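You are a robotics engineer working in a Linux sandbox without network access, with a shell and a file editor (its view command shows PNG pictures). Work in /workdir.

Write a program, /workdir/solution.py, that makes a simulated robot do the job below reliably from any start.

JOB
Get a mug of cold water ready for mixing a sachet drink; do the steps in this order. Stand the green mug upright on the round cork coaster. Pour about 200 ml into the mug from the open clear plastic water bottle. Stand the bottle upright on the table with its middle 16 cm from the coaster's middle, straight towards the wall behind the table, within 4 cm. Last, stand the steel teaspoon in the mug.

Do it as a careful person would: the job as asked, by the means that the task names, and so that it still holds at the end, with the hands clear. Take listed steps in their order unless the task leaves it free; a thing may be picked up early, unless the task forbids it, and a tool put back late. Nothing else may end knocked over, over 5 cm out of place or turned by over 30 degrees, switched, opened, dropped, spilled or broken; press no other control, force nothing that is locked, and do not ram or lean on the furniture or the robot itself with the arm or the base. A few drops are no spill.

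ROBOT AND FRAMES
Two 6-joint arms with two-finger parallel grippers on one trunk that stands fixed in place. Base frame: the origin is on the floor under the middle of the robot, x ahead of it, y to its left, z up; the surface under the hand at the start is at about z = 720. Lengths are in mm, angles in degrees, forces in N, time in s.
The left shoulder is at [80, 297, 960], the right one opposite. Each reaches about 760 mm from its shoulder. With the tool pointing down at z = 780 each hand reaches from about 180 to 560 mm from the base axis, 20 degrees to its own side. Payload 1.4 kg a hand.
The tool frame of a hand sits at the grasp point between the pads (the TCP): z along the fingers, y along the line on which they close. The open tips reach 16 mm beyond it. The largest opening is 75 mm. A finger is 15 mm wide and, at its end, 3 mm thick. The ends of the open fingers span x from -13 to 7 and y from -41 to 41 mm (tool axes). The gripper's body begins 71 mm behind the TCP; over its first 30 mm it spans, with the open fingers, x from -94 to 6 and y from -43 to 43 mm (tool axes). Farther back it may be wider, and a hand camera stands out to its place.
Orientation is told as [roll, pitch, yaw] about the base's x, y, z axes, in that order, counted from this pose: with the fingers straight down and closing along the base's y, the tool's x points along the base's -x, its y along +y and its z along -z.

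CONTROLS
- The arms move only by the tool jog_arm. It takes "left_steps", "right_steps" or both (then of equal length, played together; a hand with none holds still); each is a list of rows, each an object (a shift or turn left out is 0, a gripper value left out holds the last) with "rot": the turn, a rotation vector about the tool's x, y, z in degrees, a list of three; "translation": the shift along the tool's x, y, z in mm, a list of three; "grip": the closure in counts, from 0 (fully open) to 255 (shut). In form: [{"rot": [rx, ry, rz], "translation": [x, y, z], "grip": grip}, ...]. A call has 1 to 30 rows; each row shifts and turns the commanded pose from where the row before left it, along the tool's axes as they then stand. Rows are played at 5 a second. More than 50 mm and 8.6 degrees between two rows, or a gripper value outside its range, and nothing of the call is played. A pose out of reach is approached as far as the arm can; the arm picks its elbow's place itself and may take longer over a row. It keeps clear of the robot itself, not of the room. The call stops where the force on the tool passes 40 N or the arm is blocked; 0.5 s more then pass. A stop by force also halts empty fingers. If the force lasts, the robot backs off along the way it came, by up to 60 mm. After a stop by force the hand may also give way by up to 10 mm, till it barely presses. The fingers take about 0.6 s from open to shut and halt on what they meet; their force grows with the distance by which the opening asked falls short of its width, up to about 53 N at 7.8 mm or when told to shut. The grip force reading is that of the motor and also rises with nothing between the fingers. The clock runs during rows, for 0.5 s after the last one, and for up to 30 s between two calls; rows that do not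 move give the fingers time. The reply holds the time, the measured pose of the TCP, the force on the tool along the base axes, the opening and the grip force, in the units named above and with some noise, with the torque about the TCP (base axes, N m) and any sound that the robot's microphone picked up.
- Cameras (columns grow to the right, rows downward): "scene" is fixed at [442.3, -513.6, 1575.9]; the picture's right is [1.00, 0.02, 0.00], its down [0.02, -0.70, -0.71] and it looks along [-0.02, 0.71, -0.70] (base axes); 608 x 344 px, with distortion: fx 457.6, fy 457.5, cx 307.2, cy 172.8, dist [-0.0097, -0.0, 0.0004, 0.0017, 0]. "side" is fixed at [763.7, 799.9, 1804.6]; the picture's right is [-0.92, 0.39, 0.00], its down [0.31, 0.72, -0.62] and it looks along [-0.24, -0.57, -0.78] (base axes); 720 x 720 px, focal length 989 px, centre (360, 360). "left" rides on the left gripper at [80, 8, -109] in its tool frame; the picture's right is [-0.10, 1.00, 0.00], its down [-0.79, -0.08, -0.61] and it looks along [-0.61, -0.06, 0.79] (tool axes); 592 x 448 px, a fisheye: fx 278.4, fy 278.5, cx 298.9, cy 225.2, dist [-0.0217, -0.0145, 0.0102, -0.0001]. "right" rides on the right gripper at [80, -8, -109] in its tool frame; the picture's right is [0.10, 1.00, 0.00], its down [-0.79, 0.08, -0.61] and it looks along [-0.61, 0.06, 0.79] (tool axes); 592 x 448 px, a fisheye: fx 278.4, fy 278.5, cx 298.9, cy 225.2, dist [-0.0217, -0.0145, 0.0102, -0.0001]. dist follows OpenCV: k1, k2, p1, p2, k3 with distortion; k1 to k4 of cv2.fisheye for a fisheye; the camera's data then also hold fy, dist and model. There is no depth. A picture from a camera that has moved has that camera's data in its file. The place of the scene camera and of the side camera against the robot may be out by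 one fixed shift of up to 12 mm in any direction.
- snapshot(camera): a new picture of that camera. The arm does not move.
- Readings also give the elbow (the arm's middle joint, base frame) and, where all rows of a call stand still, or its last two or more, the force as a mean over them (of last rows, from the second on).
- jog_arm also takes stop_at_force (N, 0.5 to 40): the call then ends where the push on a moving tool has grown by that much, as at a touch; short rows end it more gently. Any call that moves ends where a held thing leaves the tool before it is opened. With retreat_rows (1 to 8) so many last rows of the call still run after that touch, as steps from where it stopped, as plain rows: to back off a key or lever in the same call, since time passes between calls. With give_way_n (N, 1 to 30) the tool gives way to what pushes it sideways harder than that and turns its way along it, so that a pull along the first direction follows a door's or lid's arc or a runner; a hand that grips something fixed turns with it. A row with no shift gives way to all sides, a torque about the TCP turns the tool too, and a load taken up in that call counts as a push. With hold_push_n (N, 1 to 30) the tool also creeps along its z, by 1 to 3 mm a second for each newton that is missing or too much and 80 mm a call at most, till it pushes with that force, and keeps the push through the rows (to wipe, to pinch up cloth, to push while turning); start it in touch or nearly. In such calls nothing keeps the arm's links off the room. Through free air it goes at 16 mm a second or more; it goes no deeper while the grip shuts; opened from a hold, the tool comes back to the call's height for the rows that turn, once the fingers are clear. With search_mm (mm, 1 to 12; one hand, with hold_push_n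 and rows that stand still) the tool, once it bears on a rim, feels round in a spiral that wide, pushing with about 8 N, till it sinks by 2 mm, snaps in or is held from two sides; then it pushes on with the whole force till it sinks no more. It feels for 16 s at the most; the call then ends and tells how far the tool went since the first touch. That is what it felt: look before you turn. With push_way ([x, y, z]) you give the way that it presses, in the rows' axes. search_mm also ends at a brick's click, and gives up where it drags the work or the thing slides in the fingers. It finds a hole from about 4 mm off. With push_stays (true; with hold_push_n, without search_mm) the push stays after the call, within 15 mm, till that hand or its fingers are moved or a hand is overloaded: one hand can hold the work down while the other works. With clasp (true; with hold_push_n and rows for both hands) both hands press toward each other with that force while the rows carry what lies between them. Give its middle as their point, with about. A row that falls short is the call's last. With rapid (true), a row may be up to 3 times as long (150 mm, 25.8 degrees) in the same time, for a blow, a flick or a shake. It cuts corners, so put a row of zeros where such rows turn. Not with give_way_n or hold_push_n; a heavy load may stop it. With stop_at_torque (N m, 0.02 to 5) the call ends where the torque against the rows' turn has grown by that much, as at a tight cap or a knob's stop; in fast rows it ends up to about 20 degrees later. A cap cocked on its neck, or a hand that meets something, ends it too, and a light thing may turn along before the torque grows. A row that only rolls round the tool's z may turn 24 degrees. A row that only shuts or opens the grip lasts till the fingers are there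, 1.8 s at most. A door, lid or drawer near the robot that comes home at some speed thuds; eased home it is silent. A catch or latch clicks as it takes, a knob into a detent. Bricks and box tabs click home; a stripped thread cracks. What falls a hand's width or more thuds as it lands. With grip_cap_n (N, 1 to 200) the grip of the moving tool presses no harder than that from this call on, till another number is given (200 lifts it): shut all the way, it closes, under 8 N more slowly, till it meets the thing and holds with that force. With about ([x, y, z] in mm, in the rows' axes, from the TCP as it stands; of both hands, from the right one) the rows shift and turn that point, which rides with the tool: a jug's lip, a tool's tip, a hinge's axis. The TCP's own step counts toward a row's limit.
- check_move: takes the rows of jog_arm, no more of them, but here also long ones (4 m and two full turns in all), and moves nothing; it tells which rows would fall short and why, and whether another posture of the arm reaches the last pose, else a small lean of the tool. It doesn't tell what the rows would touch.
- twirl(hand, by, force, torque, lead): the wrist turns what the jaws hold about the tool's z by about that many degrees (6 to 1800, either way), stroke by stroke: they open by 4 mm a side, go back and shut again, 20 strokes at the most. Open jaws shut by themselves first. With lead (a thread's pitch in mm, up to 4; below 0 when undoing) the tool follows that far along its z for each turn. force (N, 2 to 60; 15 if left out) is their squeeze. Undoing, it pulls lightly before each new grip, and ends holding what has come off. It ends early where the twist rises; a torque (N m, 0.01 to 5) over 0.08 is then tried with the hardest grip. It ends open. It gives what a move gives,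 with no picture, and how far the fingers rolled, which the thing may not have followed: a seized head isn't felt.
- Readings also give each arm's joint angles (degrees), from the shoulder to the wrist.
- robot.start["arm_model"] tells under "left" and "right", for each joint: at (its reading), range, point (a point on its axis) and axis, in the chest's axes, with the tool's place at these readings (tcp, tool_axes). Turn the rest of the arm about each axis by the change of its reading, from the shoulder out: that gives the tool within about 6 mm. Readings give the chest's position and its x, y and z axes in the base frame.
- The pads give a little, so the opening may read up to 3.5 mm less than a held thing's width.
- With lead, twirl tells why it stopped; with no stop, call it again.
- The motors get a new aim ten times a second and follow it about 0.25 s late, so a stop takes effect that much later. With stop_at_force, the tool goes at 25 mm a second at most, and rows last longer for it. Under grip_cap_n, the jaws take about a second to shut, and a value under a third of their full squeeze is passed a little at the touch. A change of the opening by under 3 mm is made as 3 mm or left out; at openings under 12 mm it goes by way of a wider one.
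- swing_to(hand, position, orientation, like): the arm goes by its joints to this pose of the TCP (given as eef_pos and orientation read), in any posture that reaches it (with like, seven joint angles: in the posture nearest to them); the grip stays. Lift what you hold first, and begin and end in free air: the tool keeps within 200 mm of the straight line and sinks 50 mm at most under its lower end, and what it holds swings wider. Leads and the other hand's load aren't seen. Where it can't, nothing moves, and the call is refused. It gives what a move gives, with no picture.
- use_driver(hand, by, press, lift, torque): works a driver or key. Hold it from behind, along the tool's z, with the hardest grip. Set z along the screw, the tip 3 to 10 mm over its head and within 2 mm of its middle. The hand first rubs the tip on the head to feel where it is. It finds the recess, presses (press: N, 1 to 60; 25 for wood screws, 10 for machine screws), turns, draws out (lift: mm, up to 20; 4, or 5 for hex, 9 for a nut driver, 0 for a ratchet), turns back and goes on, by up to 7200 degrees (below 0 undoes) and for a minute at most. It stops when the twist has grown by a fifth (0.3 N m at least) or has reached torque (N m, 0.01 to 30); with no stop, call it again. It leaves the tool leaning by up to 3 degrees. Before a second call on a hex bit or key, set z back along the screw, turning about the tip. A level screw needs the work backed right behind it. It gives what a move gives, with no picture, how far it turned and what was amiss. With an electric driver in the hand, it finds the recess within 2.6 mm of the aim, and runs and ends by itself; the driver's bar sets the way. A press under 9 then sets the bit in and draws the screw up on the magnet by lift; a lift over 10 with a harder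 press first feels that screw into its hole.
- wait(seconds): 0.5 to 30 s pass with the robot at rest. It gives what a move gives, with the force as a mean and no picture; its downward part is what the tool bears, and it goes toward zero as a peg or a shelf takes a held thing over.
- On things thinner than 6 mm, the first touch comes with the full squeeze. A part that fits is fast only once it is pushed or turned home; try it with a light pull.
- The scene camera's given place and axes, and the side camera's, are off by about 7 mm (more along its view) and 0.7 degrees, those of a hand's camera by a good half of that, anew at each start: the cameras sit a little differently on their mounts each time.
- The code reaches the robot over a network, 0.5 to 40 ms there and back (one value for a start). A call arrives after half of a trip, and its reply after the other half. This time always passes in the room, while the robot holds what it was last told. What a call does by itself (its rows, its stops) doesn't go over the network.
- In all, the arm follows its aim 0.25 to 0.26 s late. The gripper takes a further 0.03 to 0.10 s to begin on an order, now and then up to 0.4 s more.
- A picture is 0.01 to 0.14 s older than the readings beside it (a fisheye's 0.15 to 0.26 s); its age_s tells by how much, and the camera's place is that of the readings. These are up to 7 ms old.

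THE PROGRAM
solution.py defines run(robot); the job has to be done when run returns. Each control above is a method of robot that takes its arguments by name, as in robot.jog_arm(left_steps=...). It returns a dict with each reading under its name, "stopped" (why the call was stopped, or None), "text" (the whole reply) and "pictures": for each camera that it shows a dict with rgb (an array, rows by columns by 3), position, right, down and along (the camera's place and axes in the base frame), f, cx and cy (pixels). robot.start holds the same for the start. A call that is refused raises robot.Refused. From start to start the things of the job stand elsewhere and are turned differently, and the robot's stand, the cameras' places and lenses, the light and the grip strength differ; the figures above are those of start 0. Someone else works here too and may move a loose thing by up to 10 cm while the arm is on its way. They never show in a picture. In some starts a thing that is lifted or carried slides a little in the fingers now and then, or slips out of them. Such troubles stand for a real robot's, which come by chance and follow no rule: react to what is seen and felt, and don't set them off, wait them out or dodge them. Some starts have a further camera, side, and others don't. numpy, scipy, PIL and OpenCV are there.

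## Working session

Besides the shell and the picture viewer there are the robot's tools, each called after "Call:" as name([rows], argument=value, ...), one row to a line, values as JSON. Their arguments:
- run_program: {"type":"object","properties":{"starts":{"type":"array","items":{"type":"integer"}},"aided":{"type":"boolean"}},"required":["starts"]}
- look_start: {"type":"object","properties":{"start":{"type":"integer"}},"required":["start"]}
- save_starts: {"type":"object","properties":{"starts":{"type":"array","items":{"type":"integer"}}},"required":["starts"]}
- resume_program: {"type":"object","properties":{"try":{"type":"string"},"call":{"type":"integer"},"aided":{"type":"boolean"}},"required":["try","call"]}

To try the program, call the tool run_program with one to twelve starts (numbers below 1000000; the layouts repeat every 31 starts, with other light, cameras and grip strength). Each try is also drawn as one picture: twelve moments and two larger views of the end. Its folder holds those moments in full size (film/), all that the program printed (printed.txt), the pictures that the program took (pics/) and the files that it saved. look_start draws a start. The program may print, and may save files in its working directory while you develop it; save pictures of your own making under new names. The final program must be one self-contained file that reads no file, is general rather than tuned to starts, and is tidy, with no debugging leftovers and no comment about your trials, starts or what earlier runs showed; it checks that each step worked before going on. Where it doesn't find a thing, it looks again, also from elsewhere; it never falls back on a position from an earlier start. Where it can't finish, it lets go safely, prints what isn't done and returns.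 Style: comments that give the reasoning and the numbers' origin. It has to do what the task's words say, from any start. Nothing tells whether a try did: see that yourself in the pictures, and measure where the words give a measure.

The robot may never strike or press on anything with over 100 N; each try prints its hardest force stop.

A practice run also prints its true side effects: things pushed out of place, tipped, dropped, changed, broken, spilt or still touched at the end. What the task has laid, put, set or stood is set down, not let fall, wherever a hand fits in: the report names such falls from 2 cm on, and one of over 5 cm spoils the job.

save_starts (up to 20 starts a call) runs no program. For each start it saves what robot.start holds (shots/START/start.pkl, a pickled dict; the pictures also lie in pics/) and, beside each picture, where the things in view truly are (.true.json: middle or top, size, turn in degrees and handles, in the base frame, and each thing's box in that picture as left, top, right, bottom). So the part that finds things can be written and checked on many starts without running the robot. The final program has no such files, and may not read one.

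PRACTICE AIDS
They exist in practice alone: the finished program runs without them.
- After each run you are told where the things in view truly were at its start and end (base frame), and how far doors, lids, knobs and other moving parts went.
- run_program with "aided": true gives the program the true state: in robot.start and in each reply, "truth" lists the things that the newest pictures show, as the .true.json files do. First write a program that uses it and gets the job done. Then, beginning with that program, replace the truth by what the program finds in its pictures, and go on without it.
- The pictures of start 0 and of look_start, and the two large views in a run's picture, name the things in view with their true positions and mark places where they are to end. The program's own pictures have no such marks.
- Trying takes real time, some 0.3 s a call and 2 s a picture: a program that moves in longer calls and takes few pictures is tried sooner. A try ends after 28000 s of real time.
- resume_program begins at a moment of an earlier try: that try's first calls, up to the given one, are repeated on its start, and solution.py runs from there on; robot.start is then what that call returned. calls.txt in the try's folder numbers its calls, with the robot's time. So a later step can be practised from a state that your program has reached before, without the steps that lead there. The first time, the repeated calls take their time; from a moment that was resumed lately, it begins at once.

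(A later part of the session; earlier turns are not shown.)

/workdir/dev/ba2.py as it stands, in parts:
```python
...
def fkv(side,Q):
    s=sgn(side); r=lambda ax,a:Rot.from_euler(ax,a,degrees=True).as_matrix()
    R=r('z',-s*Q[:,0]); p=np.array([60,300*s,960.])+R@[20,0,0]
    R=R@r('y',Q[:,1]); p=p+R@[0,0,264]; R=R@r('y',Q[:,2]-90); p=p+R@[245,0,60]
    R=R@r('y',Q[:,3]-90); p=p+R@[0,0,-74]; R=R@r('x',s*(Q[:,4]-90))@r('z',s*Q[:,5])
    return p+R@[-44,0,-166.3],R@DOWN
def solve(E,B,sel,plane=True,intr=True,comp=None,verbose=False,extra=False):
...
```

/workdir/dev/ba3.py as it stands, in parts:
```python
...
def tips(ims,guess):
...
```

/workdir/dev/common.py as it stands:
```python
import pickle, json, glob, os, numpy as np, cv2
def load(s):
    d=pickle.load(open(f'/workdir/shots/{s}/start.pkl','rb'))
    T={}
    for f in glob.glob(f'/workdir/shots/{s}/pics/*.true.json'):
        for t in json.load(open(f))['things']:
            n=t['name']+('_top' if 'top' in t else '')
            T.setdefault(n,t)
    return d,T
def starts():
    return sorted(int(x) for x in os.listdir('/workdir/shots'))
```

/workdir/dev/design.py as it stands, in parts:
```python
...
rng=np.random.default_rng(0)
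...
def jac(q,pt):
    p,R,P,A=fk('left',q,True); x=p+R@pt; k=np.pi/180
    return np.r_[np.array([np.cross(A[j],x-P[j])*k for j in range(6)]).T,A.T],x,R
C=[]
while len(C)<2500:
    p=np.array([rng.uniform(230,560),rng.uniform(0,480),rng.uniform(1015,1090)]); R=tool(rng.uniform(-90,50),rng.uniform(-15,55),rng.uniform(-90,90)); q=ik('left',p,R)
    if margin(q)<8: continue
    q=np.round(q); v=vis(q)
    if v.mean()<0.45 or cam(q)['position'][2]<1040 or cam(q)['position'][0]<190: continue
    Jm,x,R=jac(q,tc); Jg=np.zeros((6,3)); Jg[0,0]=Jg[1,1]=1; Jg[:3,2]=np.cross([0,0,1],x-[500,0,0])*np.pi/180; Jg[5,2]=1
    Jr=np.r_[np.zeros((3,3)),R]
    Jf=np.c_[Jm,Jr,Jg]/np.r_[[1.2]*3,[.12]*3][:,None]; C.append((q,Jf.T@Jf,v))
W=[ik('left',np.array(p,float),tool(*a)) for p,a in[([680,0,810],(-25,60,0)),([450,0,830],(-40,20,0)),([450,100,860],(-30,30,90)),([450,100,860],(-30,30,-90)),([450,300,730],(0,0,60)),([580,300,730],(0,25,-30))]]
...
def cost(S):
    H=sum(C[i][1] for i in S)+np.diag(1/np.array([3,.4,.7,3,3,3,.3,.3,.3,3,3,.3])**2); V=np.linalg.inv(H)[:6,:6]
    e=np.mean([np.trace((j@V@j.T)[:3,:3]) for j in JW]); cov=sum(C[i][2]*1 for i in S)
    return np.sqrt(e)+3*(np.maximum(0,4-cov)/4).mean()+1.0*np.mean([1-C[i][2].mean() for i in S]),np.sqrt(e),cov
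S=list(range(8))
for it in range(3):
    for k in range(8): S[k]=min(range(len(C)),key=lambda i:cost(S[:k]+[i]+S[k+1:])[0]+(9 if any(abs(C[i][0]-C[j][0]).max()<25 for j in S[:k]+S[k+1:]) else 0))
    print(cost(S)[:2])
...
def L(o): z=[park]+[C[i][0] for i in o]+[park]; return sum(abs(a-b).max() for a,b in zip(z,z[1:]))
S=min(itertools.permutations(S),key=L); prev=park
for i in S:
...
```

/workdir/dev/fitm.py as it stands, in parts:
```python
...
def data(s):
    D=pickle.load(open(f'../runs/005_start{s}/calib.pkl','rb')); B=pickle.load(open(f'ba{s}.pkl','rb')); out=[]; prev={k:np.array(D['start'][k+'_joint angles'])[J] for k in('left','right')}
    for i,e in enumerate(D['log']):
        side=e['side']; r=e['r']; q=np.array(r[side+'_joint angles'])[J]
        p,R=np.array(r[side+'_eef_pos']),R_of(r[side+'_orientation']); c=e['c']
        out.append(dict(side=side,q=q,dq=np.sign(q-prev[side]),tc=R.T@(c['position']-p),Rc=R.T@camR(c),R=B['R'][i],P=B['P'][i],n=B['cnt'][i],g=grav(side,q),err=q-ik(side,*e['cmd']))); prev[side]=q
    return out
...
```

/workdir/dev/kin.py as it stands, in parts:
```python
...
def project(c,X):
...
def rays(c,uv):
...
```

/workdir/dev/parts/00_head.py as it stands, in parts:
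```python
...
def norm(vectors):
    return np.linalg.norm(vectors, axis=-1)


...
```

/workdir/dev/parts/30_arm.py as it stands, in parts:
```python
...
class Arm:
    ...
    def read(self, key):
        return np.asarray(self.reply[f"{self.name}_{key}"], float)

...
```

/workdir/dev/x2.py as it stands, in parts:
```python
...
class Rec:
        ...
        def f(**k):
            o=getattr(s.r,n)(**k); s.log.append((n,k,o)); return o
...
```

View /workdir/dev/o.png

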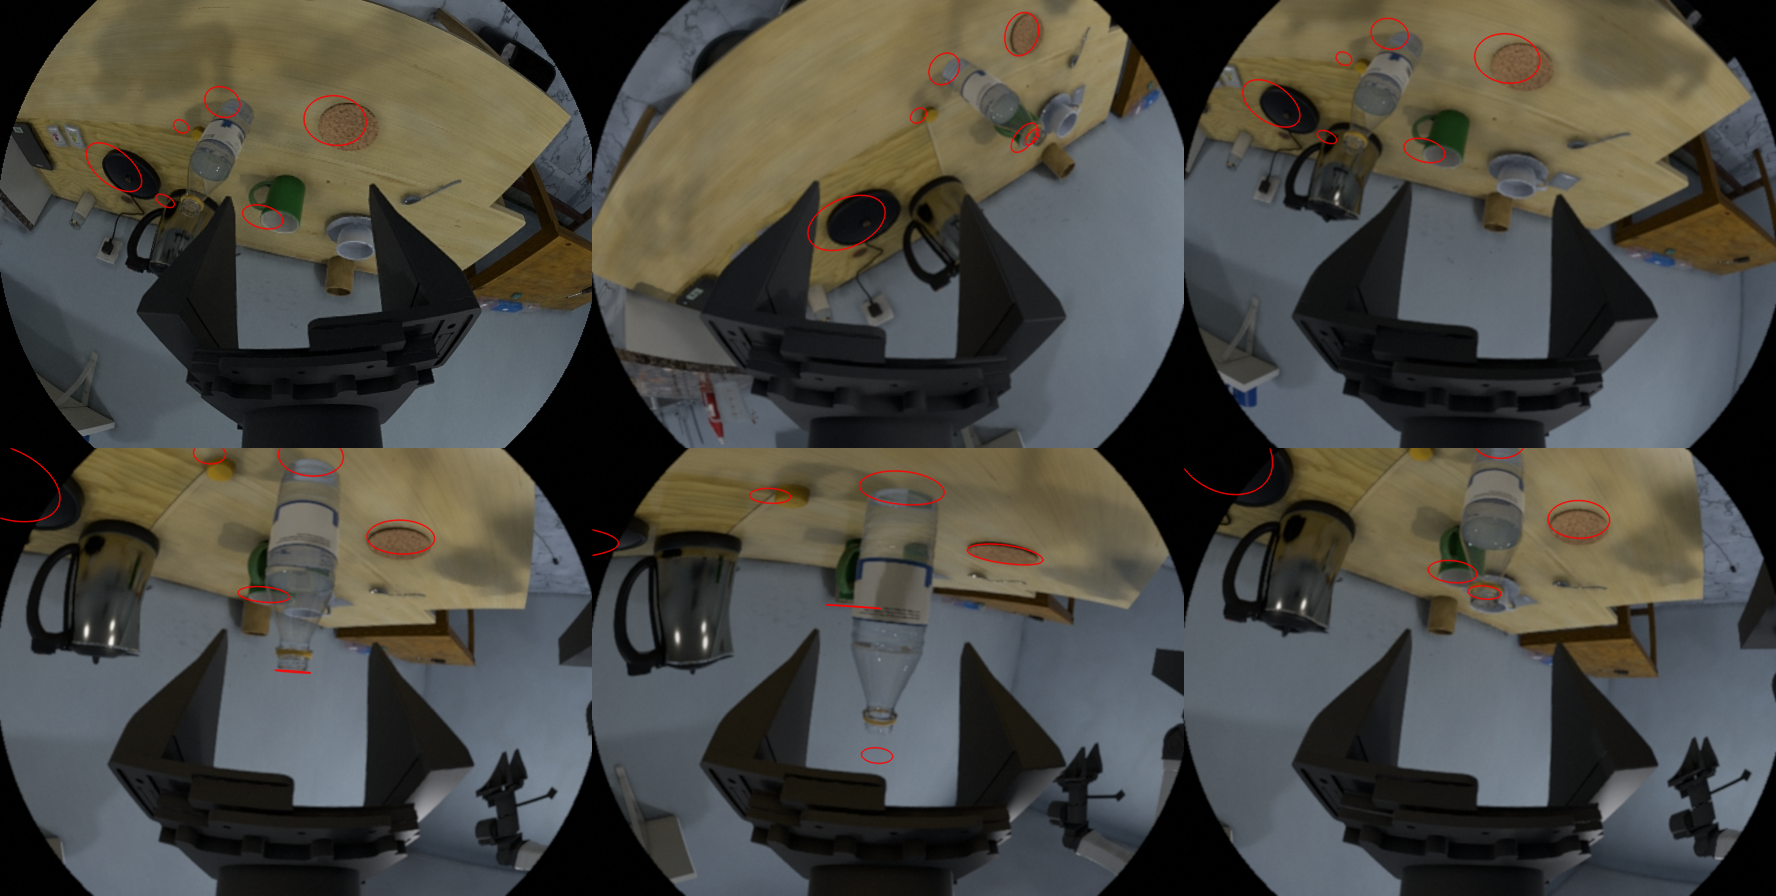

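```bash
cd /workdir/dev; cat > ba4.py <<'E'
from common import *; from kin import *
from fitm import data
from ba2 import fkv
from ba3 import tips
np.set_printoptions(precision=2,suppress=True,linewidth=220)
SS=(1,3,4,10); DD=[]
for s in SS:
    E=data(s); B=pickle.load(open(f'ba{s}.pkl','rb')); D=pickle.load(open(f'../runs/005_start{s}/calib.pkl','rb')); T=load(s)[1]
    S=np.array([e['side']=='right' for e in E])*1; tp=[];tc=[];Rc=[]
    for k in(0,1):
        tc.append(np.mean([e['tc'] for e,a in zip(E,S) if a==k],0)); Rc.append(Rot.from_matrix([e['Rc'] for e,a in zip(E,S) if a==k]).mean().as_matrix())
        c=dict(D['log'][22*k]['c']); c.update(position=tc[k],right=Rc[k][:,0],down=Rc[k][:,1],along=Rc[k][:,2])
        tp.append(rays(c,tips([e['c']['rgb'] for e in D['log'][22*k:22*k+22]],project(c,[[7,-39,16],[7,39,16]]))))
    # anchors
    lid=np.array(T['pale worktable top_top']['top'])+[-77.5,90,6.5]; mg=np.array(T['mug']['centre']); AN=[]
    for i,e in enumerate(D['log']):
        c=e['c']; hsv=cv2.cvtColor(cv2.GaussianBlur(c['rgb'],(0,0),1),cv2.COLOR_RGB2HSV)
        m=((hsv[...,1]>185)&(hsv[...,0]>15)&(hsv[...,0]<27)&(hsv[...,2]>80)).astype(np.uint8)
        n,lab,st,ce=cv2.connectedComponentsWithStats(m); uv=project(c,lid); ex=np.pi*(15*278/np.linalg.norm(lid-c['position']))**2
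        for k in range(1,n):
            if .5*ex<st[k,4]<1.4*ex and np.hypot(*(ce[k]-uv))<45 and st[k,4]>.65*st[k,2]*st[k,3]: AN.append((i,rays(c,ce[k]),lid))
    sub=np.random.default_rng(0).permutation(len(B['I']))[:6000]
    DD.append(dict(AI=np.array([a[0] for a in AN]),AU=np.array([a[1] for a in AN]),lid=lid,start=D['start'],Q=np.array([e['q'] for e in E]),G=np.array([e['g'] for e in E]),DQ=np.array([e['dq'] for e in E]),S=S,tc=tc,Rc=Rc,tp=tp,**{k:B[k][sub] for k in 'IJUV'})); print(len(AN))
def lens(U,a):
    t=np.arccos(U[:,2]); n=np.hypot(U[:,0],U[:,1]); w=U[:,:2]*(t/n)[:,None]*(1+a[...,:1]/100)+a[...,1:]/278
    t=np.hypot(*w.T); return np.c_[w*(np.sin(t)/t)[:,None],np.cos(t)]
N=17
def res(d,x,g):
    S=d['S']; P=np.zeros((44,3)); R=np.zeros((44,3,3)); tr=[]
    for k,side in enumerate(('left','right')):
        a=x[N*k:N*k+N]; m=S==k; q=d['Q'][m]+a[:6]+d['G'][m]*g[:6]+np.tanh(d['G'][m]/.1)*g[6:12]+d['DQ'][m]*g[12:18]
        p,Rt=fkv(side,q); b0=np.array([60,300*sgn(side),960]); W=rv([a[15],a[16],0]); p=(p-b0)@W.T+b0+a[12:15]; Rt=W@Rt
        tc=d['tc'][k]+a[6:9]; Rc=rv(a[9:12])@d['Rc'][k]; P[m]=p+Rt@tc; R[m]=Rt@Rc
        X=(np.array([[g[21]+7,-39-g[22],16+g[23]],[g[21]+7,39+g[22],16+g[23]]])-tc)@Rc; X/=np.linalg.norm(X,axis=1)[:,None]
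        tr.append((X-lens(d['tp'][k],g[18:21]))[:,:2].ravel()*278)
    I,Jj=d['I'],d['J']
    u=np.einsum('kij,kj->ki',R[I],lens(d['U'],g[18:21])); v=np.einsum('kij,kj->ki',R[Jj],lens(d['V'],g[18:21])); b=P[I]-P[Jj]
    e=(np.cross(u,v)*b).sum(1)/np.sqrt((np.cross(u,b)**2).sum(1)+(np.cross(v,b)**2).sum(1))*278
    du=(720-P[I,2])/np.minimum(u[:,2],-.05); dv=(720-P[Jj,2])/np.minimum(v[:,2],-.05)
    dd=(P[I]+u*du[:,None]-P[Jj]-v*dv[:,None])
    t=(dd[:,0]*b[:,0]+dd[:,1]*b[:,1])/np.hypot(b[:,0],b[:,1])/np.hypot(du/np.minimum(u[:,2],-.05),dv/np.minimum(v[:,2],-.05))*278
    X=np.einsum('kji,kj->ki',R[d['AI']],d['lid']-P[d['AI']]); X/=np.linalg.norm(X,axis=1)[:,None]
    return np.r_[e,t,((X-lens(d['AU'],g[18:21]))[:,:2]*278).ravel(),np.concatenate(tr)]
for name,tilt,gs in [('base',0,[1]*6+[0]*6+[1]*6+[0]*3+[3,.3,.3]),('+tilt',1,[1]*6+[0]*6+[1]*6+[0]*3+[3,.3,.3]),('+play+lens',0,[1]*21+[3,.3,.3]),('+play',0,[1]*18+[0]*3+[3,.3,.3])]:
    sig=np.r_[np.tile([.5]+[3]*5+[5]*3+[.3]*3+[30]*3+[tilt+1e-5]*2,8),np.array(gs)+1e-5]; x=np.zeros(len(sig)); G0=8*N
    for it,sc in enumerate([40,20,10,5,2,3,2,1,1,.7,.7,.7,.7]):
        H=np.diag(sig**-2); gr=x/sig**2; med=[]
        for i,d in enumerate(DD):
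            idx=np.r_[2*N*i:2*N*(i+1),G0:G0+24]; y=x[idx]; f=lambda y:res(d,y[:2*N],y[2*N:]); r=f(y)
            Jm=np.array([(f(y+1e-4*np.eye(len(y))[k])-r)/1e-4 for k in range(len(y))]).T
            w=1/(1+(r/sc)**2)**2/1.5**2; w[-8:]=1/.4**2; w[12000:-8]=1/(1+(r[12000:-8]/max(sc,2))**2)
            if it<5: w[6000:12000]=0
            H[np.ix_(idx,idx)]+=(Jm.T*w)@Jm; gr[idx]+=Jm.T@(w*r); med.append((np.median(abs(r[:6000])),(abs(r[6000:12000])<1).mean(),np.median(abs(r[12000:-8])),abs(r[-8:]).max()))
        x-=np.linalg.solve(H,gr)
    g=x[G0:]; print(name,np.array(med).ravel()); print('  k',g[:6],'play',g[6:12],'dq',g[12:18],'lens',g[18:21],'tip',g[21:24])
    if name in('+tilt','+play'): print(x[:G0].reshape(8,N))
for i,a in enumerate(x[:G0].reshape(8,N)):
    side=('left','right')[i%2]; q=np.array(DD[i//2]['start'][side+'_joint angles'])[J]
    print(a[12:15],'home err',fk(side,q+a[:6])[0]-fk(side,q)[0], 'sum',fk(side,q+a[:6])[0]-fk(side,q)[0]+a[12:15])
E
python3 ba4.py
```

```text
24
13
20
27
base [0.35 0.6  0.21 0.12 0.36 0.62 0.34 0.22 0.32 0.62 0.23 0.29 0.35 0.58 0.24 0.13]
  k [0.   0.04 0.03 0.37 1.04 0.  ] play [ 0.  0. -0.  0.  0.  0.] dq [-0.11 -0.03 -0.03 -0.03 -0.03 -0.04] lens [-0. -0. -0.] tip [-1.12  0.24 -0.07]
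+tilt [0.33 0.62 0.33 0.11 0.34 0.65 0.29 0.12 0.32 0.62 0.2  0.26 0.34 0.6  0.27 0.08]
  k [0.   0.04 0.04 0.35 1.01 0.  ] play [ 0.  0. -0.  0.  0.  0.] dq [-0.11 -0.03 -0.03 -0.03 -0.03 -0.04] lens [-0. -0. -0.] tip [-1.2   0.32 -0.09]
[[  0.06  -0.15  -1.28   3.14   1.53  -4.24   5.59   3.24  -3.2    0.22  -0.15  -0.01  10.2   -8.    -8.06  -0.15  -0.01]
 [  0.07   0.26  -0.18   3.53   0.13   0.98   3.75  -0.64 -11.05  -0.15   0.07  -0.08  18.59   2.3   -1.42  -0.73  -0.56]
 [ -0.37   0.37  -0.18   0.02   1.27  -1.92   0.06  -0.87  -2.    -0.2   -0.22   0.07  -5.53  -1.25  -1.03  -0.55  -0.37]
 [ -0.38   0.16   0.32  -7.34  -2.04   4.48  -4.45   0.32   4.77   0.08  -0.52  -0.15 -29.46  -3.96   5.41  -1.17  -0.78]
 [ -0.17   0.28  -1.4    4.22   0.95   1.72   1.53   0.42   0.03  -0.02   0.01   0.13  11.62  -0.38  -6.49  -0.5    0.05]
 [ -0.15   0.29  -0.52   0.74  -1.78  -2.84   0.26   2.3    0.39   0.11  -0.13   0.35   6.01  -0.83   1.82  -0.46  -0.1 ]
 [ -0.58  -0.41  -0.24  -3.66   0.04  -0.61   1.14   4.87  -3.28  -0.11  -0.19  -0.   -16.08  -1.61   9.8   -0.1    1.04]
 [ -0.64   0.49   0.44   2.82  -3.15  -0.85   4.41  -1.28  -2.96  -0.21  -0.1    0.02  18.25  -3.42   7.53  -0.51  -0.06]]
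+play+lens [0.34 0.61 0.21 0.12 0.36 0.62 0.31 0.24 0.32 0.63 0.22 0.28 0.35 0.59 0.27 0.13]
  k [0.   0.05 0.07 0.44 0.9  0.  ] play [ 0.    0.11 -0.16  0.43  0.11  0.  ] dq [-0.1  -0.03 -0.02 -0.03 -0.03 -0.03] lens [-0.32 -0.04 -1.31] tip [-1.46  0.34 -0.11]
+play [0.34 0.61 0.21 0.13 0.36 0.62 0.32 0.23 0.32 0.63 0.28 0.28 0.35 0.59 0.27 0.14]
  k [0.   0.04 0.03 0.36 0.62 0.  ] play [ 0.    0.1  -0.1   0.52  0.12  0.  ] dq [-0.1  -0.03 -0.03 -0.03 -0.03 -0.04] lens [-0.  0. -0.] tip [-1.23  0.23 -0.07]
[[  0.32  -0.2   -0.92   2.34   1.54  -4.23   5.29   3.16  -2.91   0.2   -0.12  -0.01  10.87  -4.02  -4.08   0.     0.  ]
 [  0.32   0.2   -0.06   3.04   0.16   1.     3.61  -0.59 -10.75  -0.13   0.05  -0.1   20.41  -2.63   3.84  -0.    -0.  ]
 [ -0.14   0.48   0.29  -1.     1.3   -1.92  -0.32  -0.83  -1.65  -0.18  -0.17   0.09  -3.45   2.68  10.93   0.     0.  ]
 [ -0.15   0.19   0.41  -7.88  -1.95   4.47  -4.76   0.37   5.15   0.1   -0.5   -0.19 -27.25 -10.28  12.6   -0.    -0.  ]
 [ -0.18   0.16  -0.85   3.28   0.96   1.76   1.32   0.37   0.25  -0.04   0.03   0.13  11.67  -2.97  -2.34  -0.     0.  ]
 [ -0.16   0.23  -0.39   0.25  -1.75  -2.85   0.06   2.32   0.72   0.12  -0.13   0.34   6.57  -2.48   1.87  -0.    -0.  ]
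 [ -0.37  -0.52  -0.    -4.22   0.04  -0.61   0.93   4.84  -2.92  -0.11  -0.2   -0.01 -18.15  -0.75   0.48  -0.     0.  ]
 [ -0.44   0.35   0.66   2.26  -3.12  -0.83   4.3   -1.26  -2.75  -0.21  -0.11   0.01  18.15  -7.12   8.63  -0.    -0.  ]]
[10.87 -4.02 -4.08] home err [-4.94  9.04  5.44] sum [5.93 5.01 1.36]
[20.41 -2.63  3.84] home err [-12.65   2.07   1.66] sum [ 7.76 -0.56  5.49]
[-3.45  2.68 10.93] home err [ 5.75  2.53 -4.31] sum [2.3  5.21 6.62]
[-27.25 -10.28  12.6 ] home err [30.39 -8.3  -6.31] sum [  3.14 -18.58   6.29]
[11.67 -2.97 -2.34] home err [-10.63   2.21   5.1 ] sum [ 1.05 -0.76  2.76]
[ 6.57 -2.48  1.87] home err [-0.07  2.21  0.94] sum [ 6.5  -0.26  2.81]
[-18.15  -0.75   0.48] home err [14.35 -9.47  0.62] sum [ -3.79 -10.22   1.1 ]
[18.15 -7.12  8.63] home err [-12.84  -2.35  -0.67] sum [ 5.31 -9.47  7.96]
```

```bash
cd /workdir/dev; python3 - <<'E'
s=open('design.py').read()
s=s.replace("rng.uniform(230,560)","rng.uniform(230,680)").replace("rng.uniform(1015,1090)","rng.uniform(1015,1200)").replace("rng.uniform(-15,55)","rng.uniform(-15,60)").replace("v.mean()<0.45","v.mean()<0.3").replace("<2500","<3000")
s=s.replace("    return np.r_[np.array([np.cross(A[j],x-P[j])*k for j in range(6)]).T,A.T],x,R","    B=np.eye(3)[:2]; Jb=np.r_[np.c_[np.eye(3),np.cross(B,x-P[0]).T*k],np.c_[np.zeros((3,3)),B.T]]\n    return np.c_[np.r_[np.array([np.cross(A[j],x-P[j])*k for j in range(6)]).T,A.T],Jb],x,R")
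s=s.replace("Jf=np.c_[Jm,Jr,Jg]/","Jf=np.c_[Jm,Jr]/").replace("[3,.4,.7,3,3,3,.3,.3,.3,3,3,.3]","[3,.5,.8,4,3,3,20,20,10,.5,.5,.3,.3,.3]").replace("[:6,:6]","[:11,:11]")
s=s.replace("S=list(range(8))","S=list(range(10))").replace("for k in range(8)","for k in range(10)")
s=s.replace("S=min(itertools.permutations(S),key=L); prev=park","""for _ in range(3000):
    i,j=sorted(rng.integers(0,11,2)); S2=S[:i]+S[i:j][::-1]+S[j:]
    if L(S2)<L(S): S=S2
prev=park""")
open('design2.py','w').write(s)
E
python3 design2.py
```

```text
(np.float64(1.5045367237102343), np.float64(1.1809103500838607))
(np.float64(1.461898044077082), np.float64(1.1437661759452138))
(np.float64(1.4489781229141958), np.float64(1.1464140203500932))
[-36, 0, 93, 69, 72, -44] [ 326.  466. 1032.] [  0. -25. -11.] 0.92 1032
[-29, 10, 61, 77, 74, -59] [ 404.  480. 1137.] [ 22. -28. -40.] 0.97 1032
[-33, 30, 60, 73, 47, -75] [ 484.  477. 1031.] [  9. -45. -53.] 0.9 1031
[-7, 34, 21, 79, 54, -72] [ 556.  297. 1197.] [ 45. -38. -97.] 0.61 1031
[48, 13, 103, 8, 113, -52] [ 458.    2. 1022.] [ 57. -20. -98.] 0.45 1022
[10, -10, 130, 7, 63, -106] [ 464.  190. 1014.] [  58.   -2. -131.] 0.62 1013
[75, 3, 65, 79, 122, -50] [ 256.   19. 1190.] [  45.   -1. -116.] 0.55 1014
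[49, 17, 76, 78, 119, 77] [ 337.   47. 1021.] [ -3. -30.  31.] 0.79 1021
[24, -26, 137, 20, 123, 107] [ 394.  212. 1020.] [-56.  -7. 102.] 0.38 1020
[-23, -2, 98, 74, 65, 6] [ 325.  332. 1031.] [-26.  -7.  28.] 0.85 994
[[4 5 5 5 5 5 5 5 5 4 4 4 5 5 5 4 4 4 4 3 3]
 [6 5 5 7 6 6 6 6 5 5 4 6 7 7 7 7 5 5 5 5 4]
 [7 7 7 7 8 7 7 7 7 6 8 7 7 8 7 7 6 5 5 5 4]
 [7 7 8 8 8 8 8 8 8 7 8 8 7 8 7 7 6 6 5 5 5]
 [7 8 8 8 9 9 8 8 8 9 8 8 9 8 7 7 6 6 6 5 5]
 [8 8 8 9 9 9 9 8 8 9 9 8 9 7 7 7 6 6 6 5 5]
 [7 8 9 9 9 9 9 9 9 9 9 8 7 8 7 7 6 6 5 4 4]
 [7 8 9 9 9 9 9 9 9 9 9 7 7 8 7 7 6 6 6 5 4]
 [7 9 9 9 9 9 9 9 9 9 9 7 7 8 8 7 6 6 6 6 4]
 [8 9 9 9 9 9 9 9 9 9 7 7 7 8 7 7 6 6 6 6 5]
 [9 9 9 9 9 9 9 9 9 9 7 7 7 7 6 6 6 6 5 5 5]
 [9 9 9 9 9 9 9 9 9 8 7 6 6 7 5 6 6 6 6 5 5]
 [9 9 9 9 9 9 9 9 9 8 6 6 5 4 6 6 6 6 6 6 5]]
```

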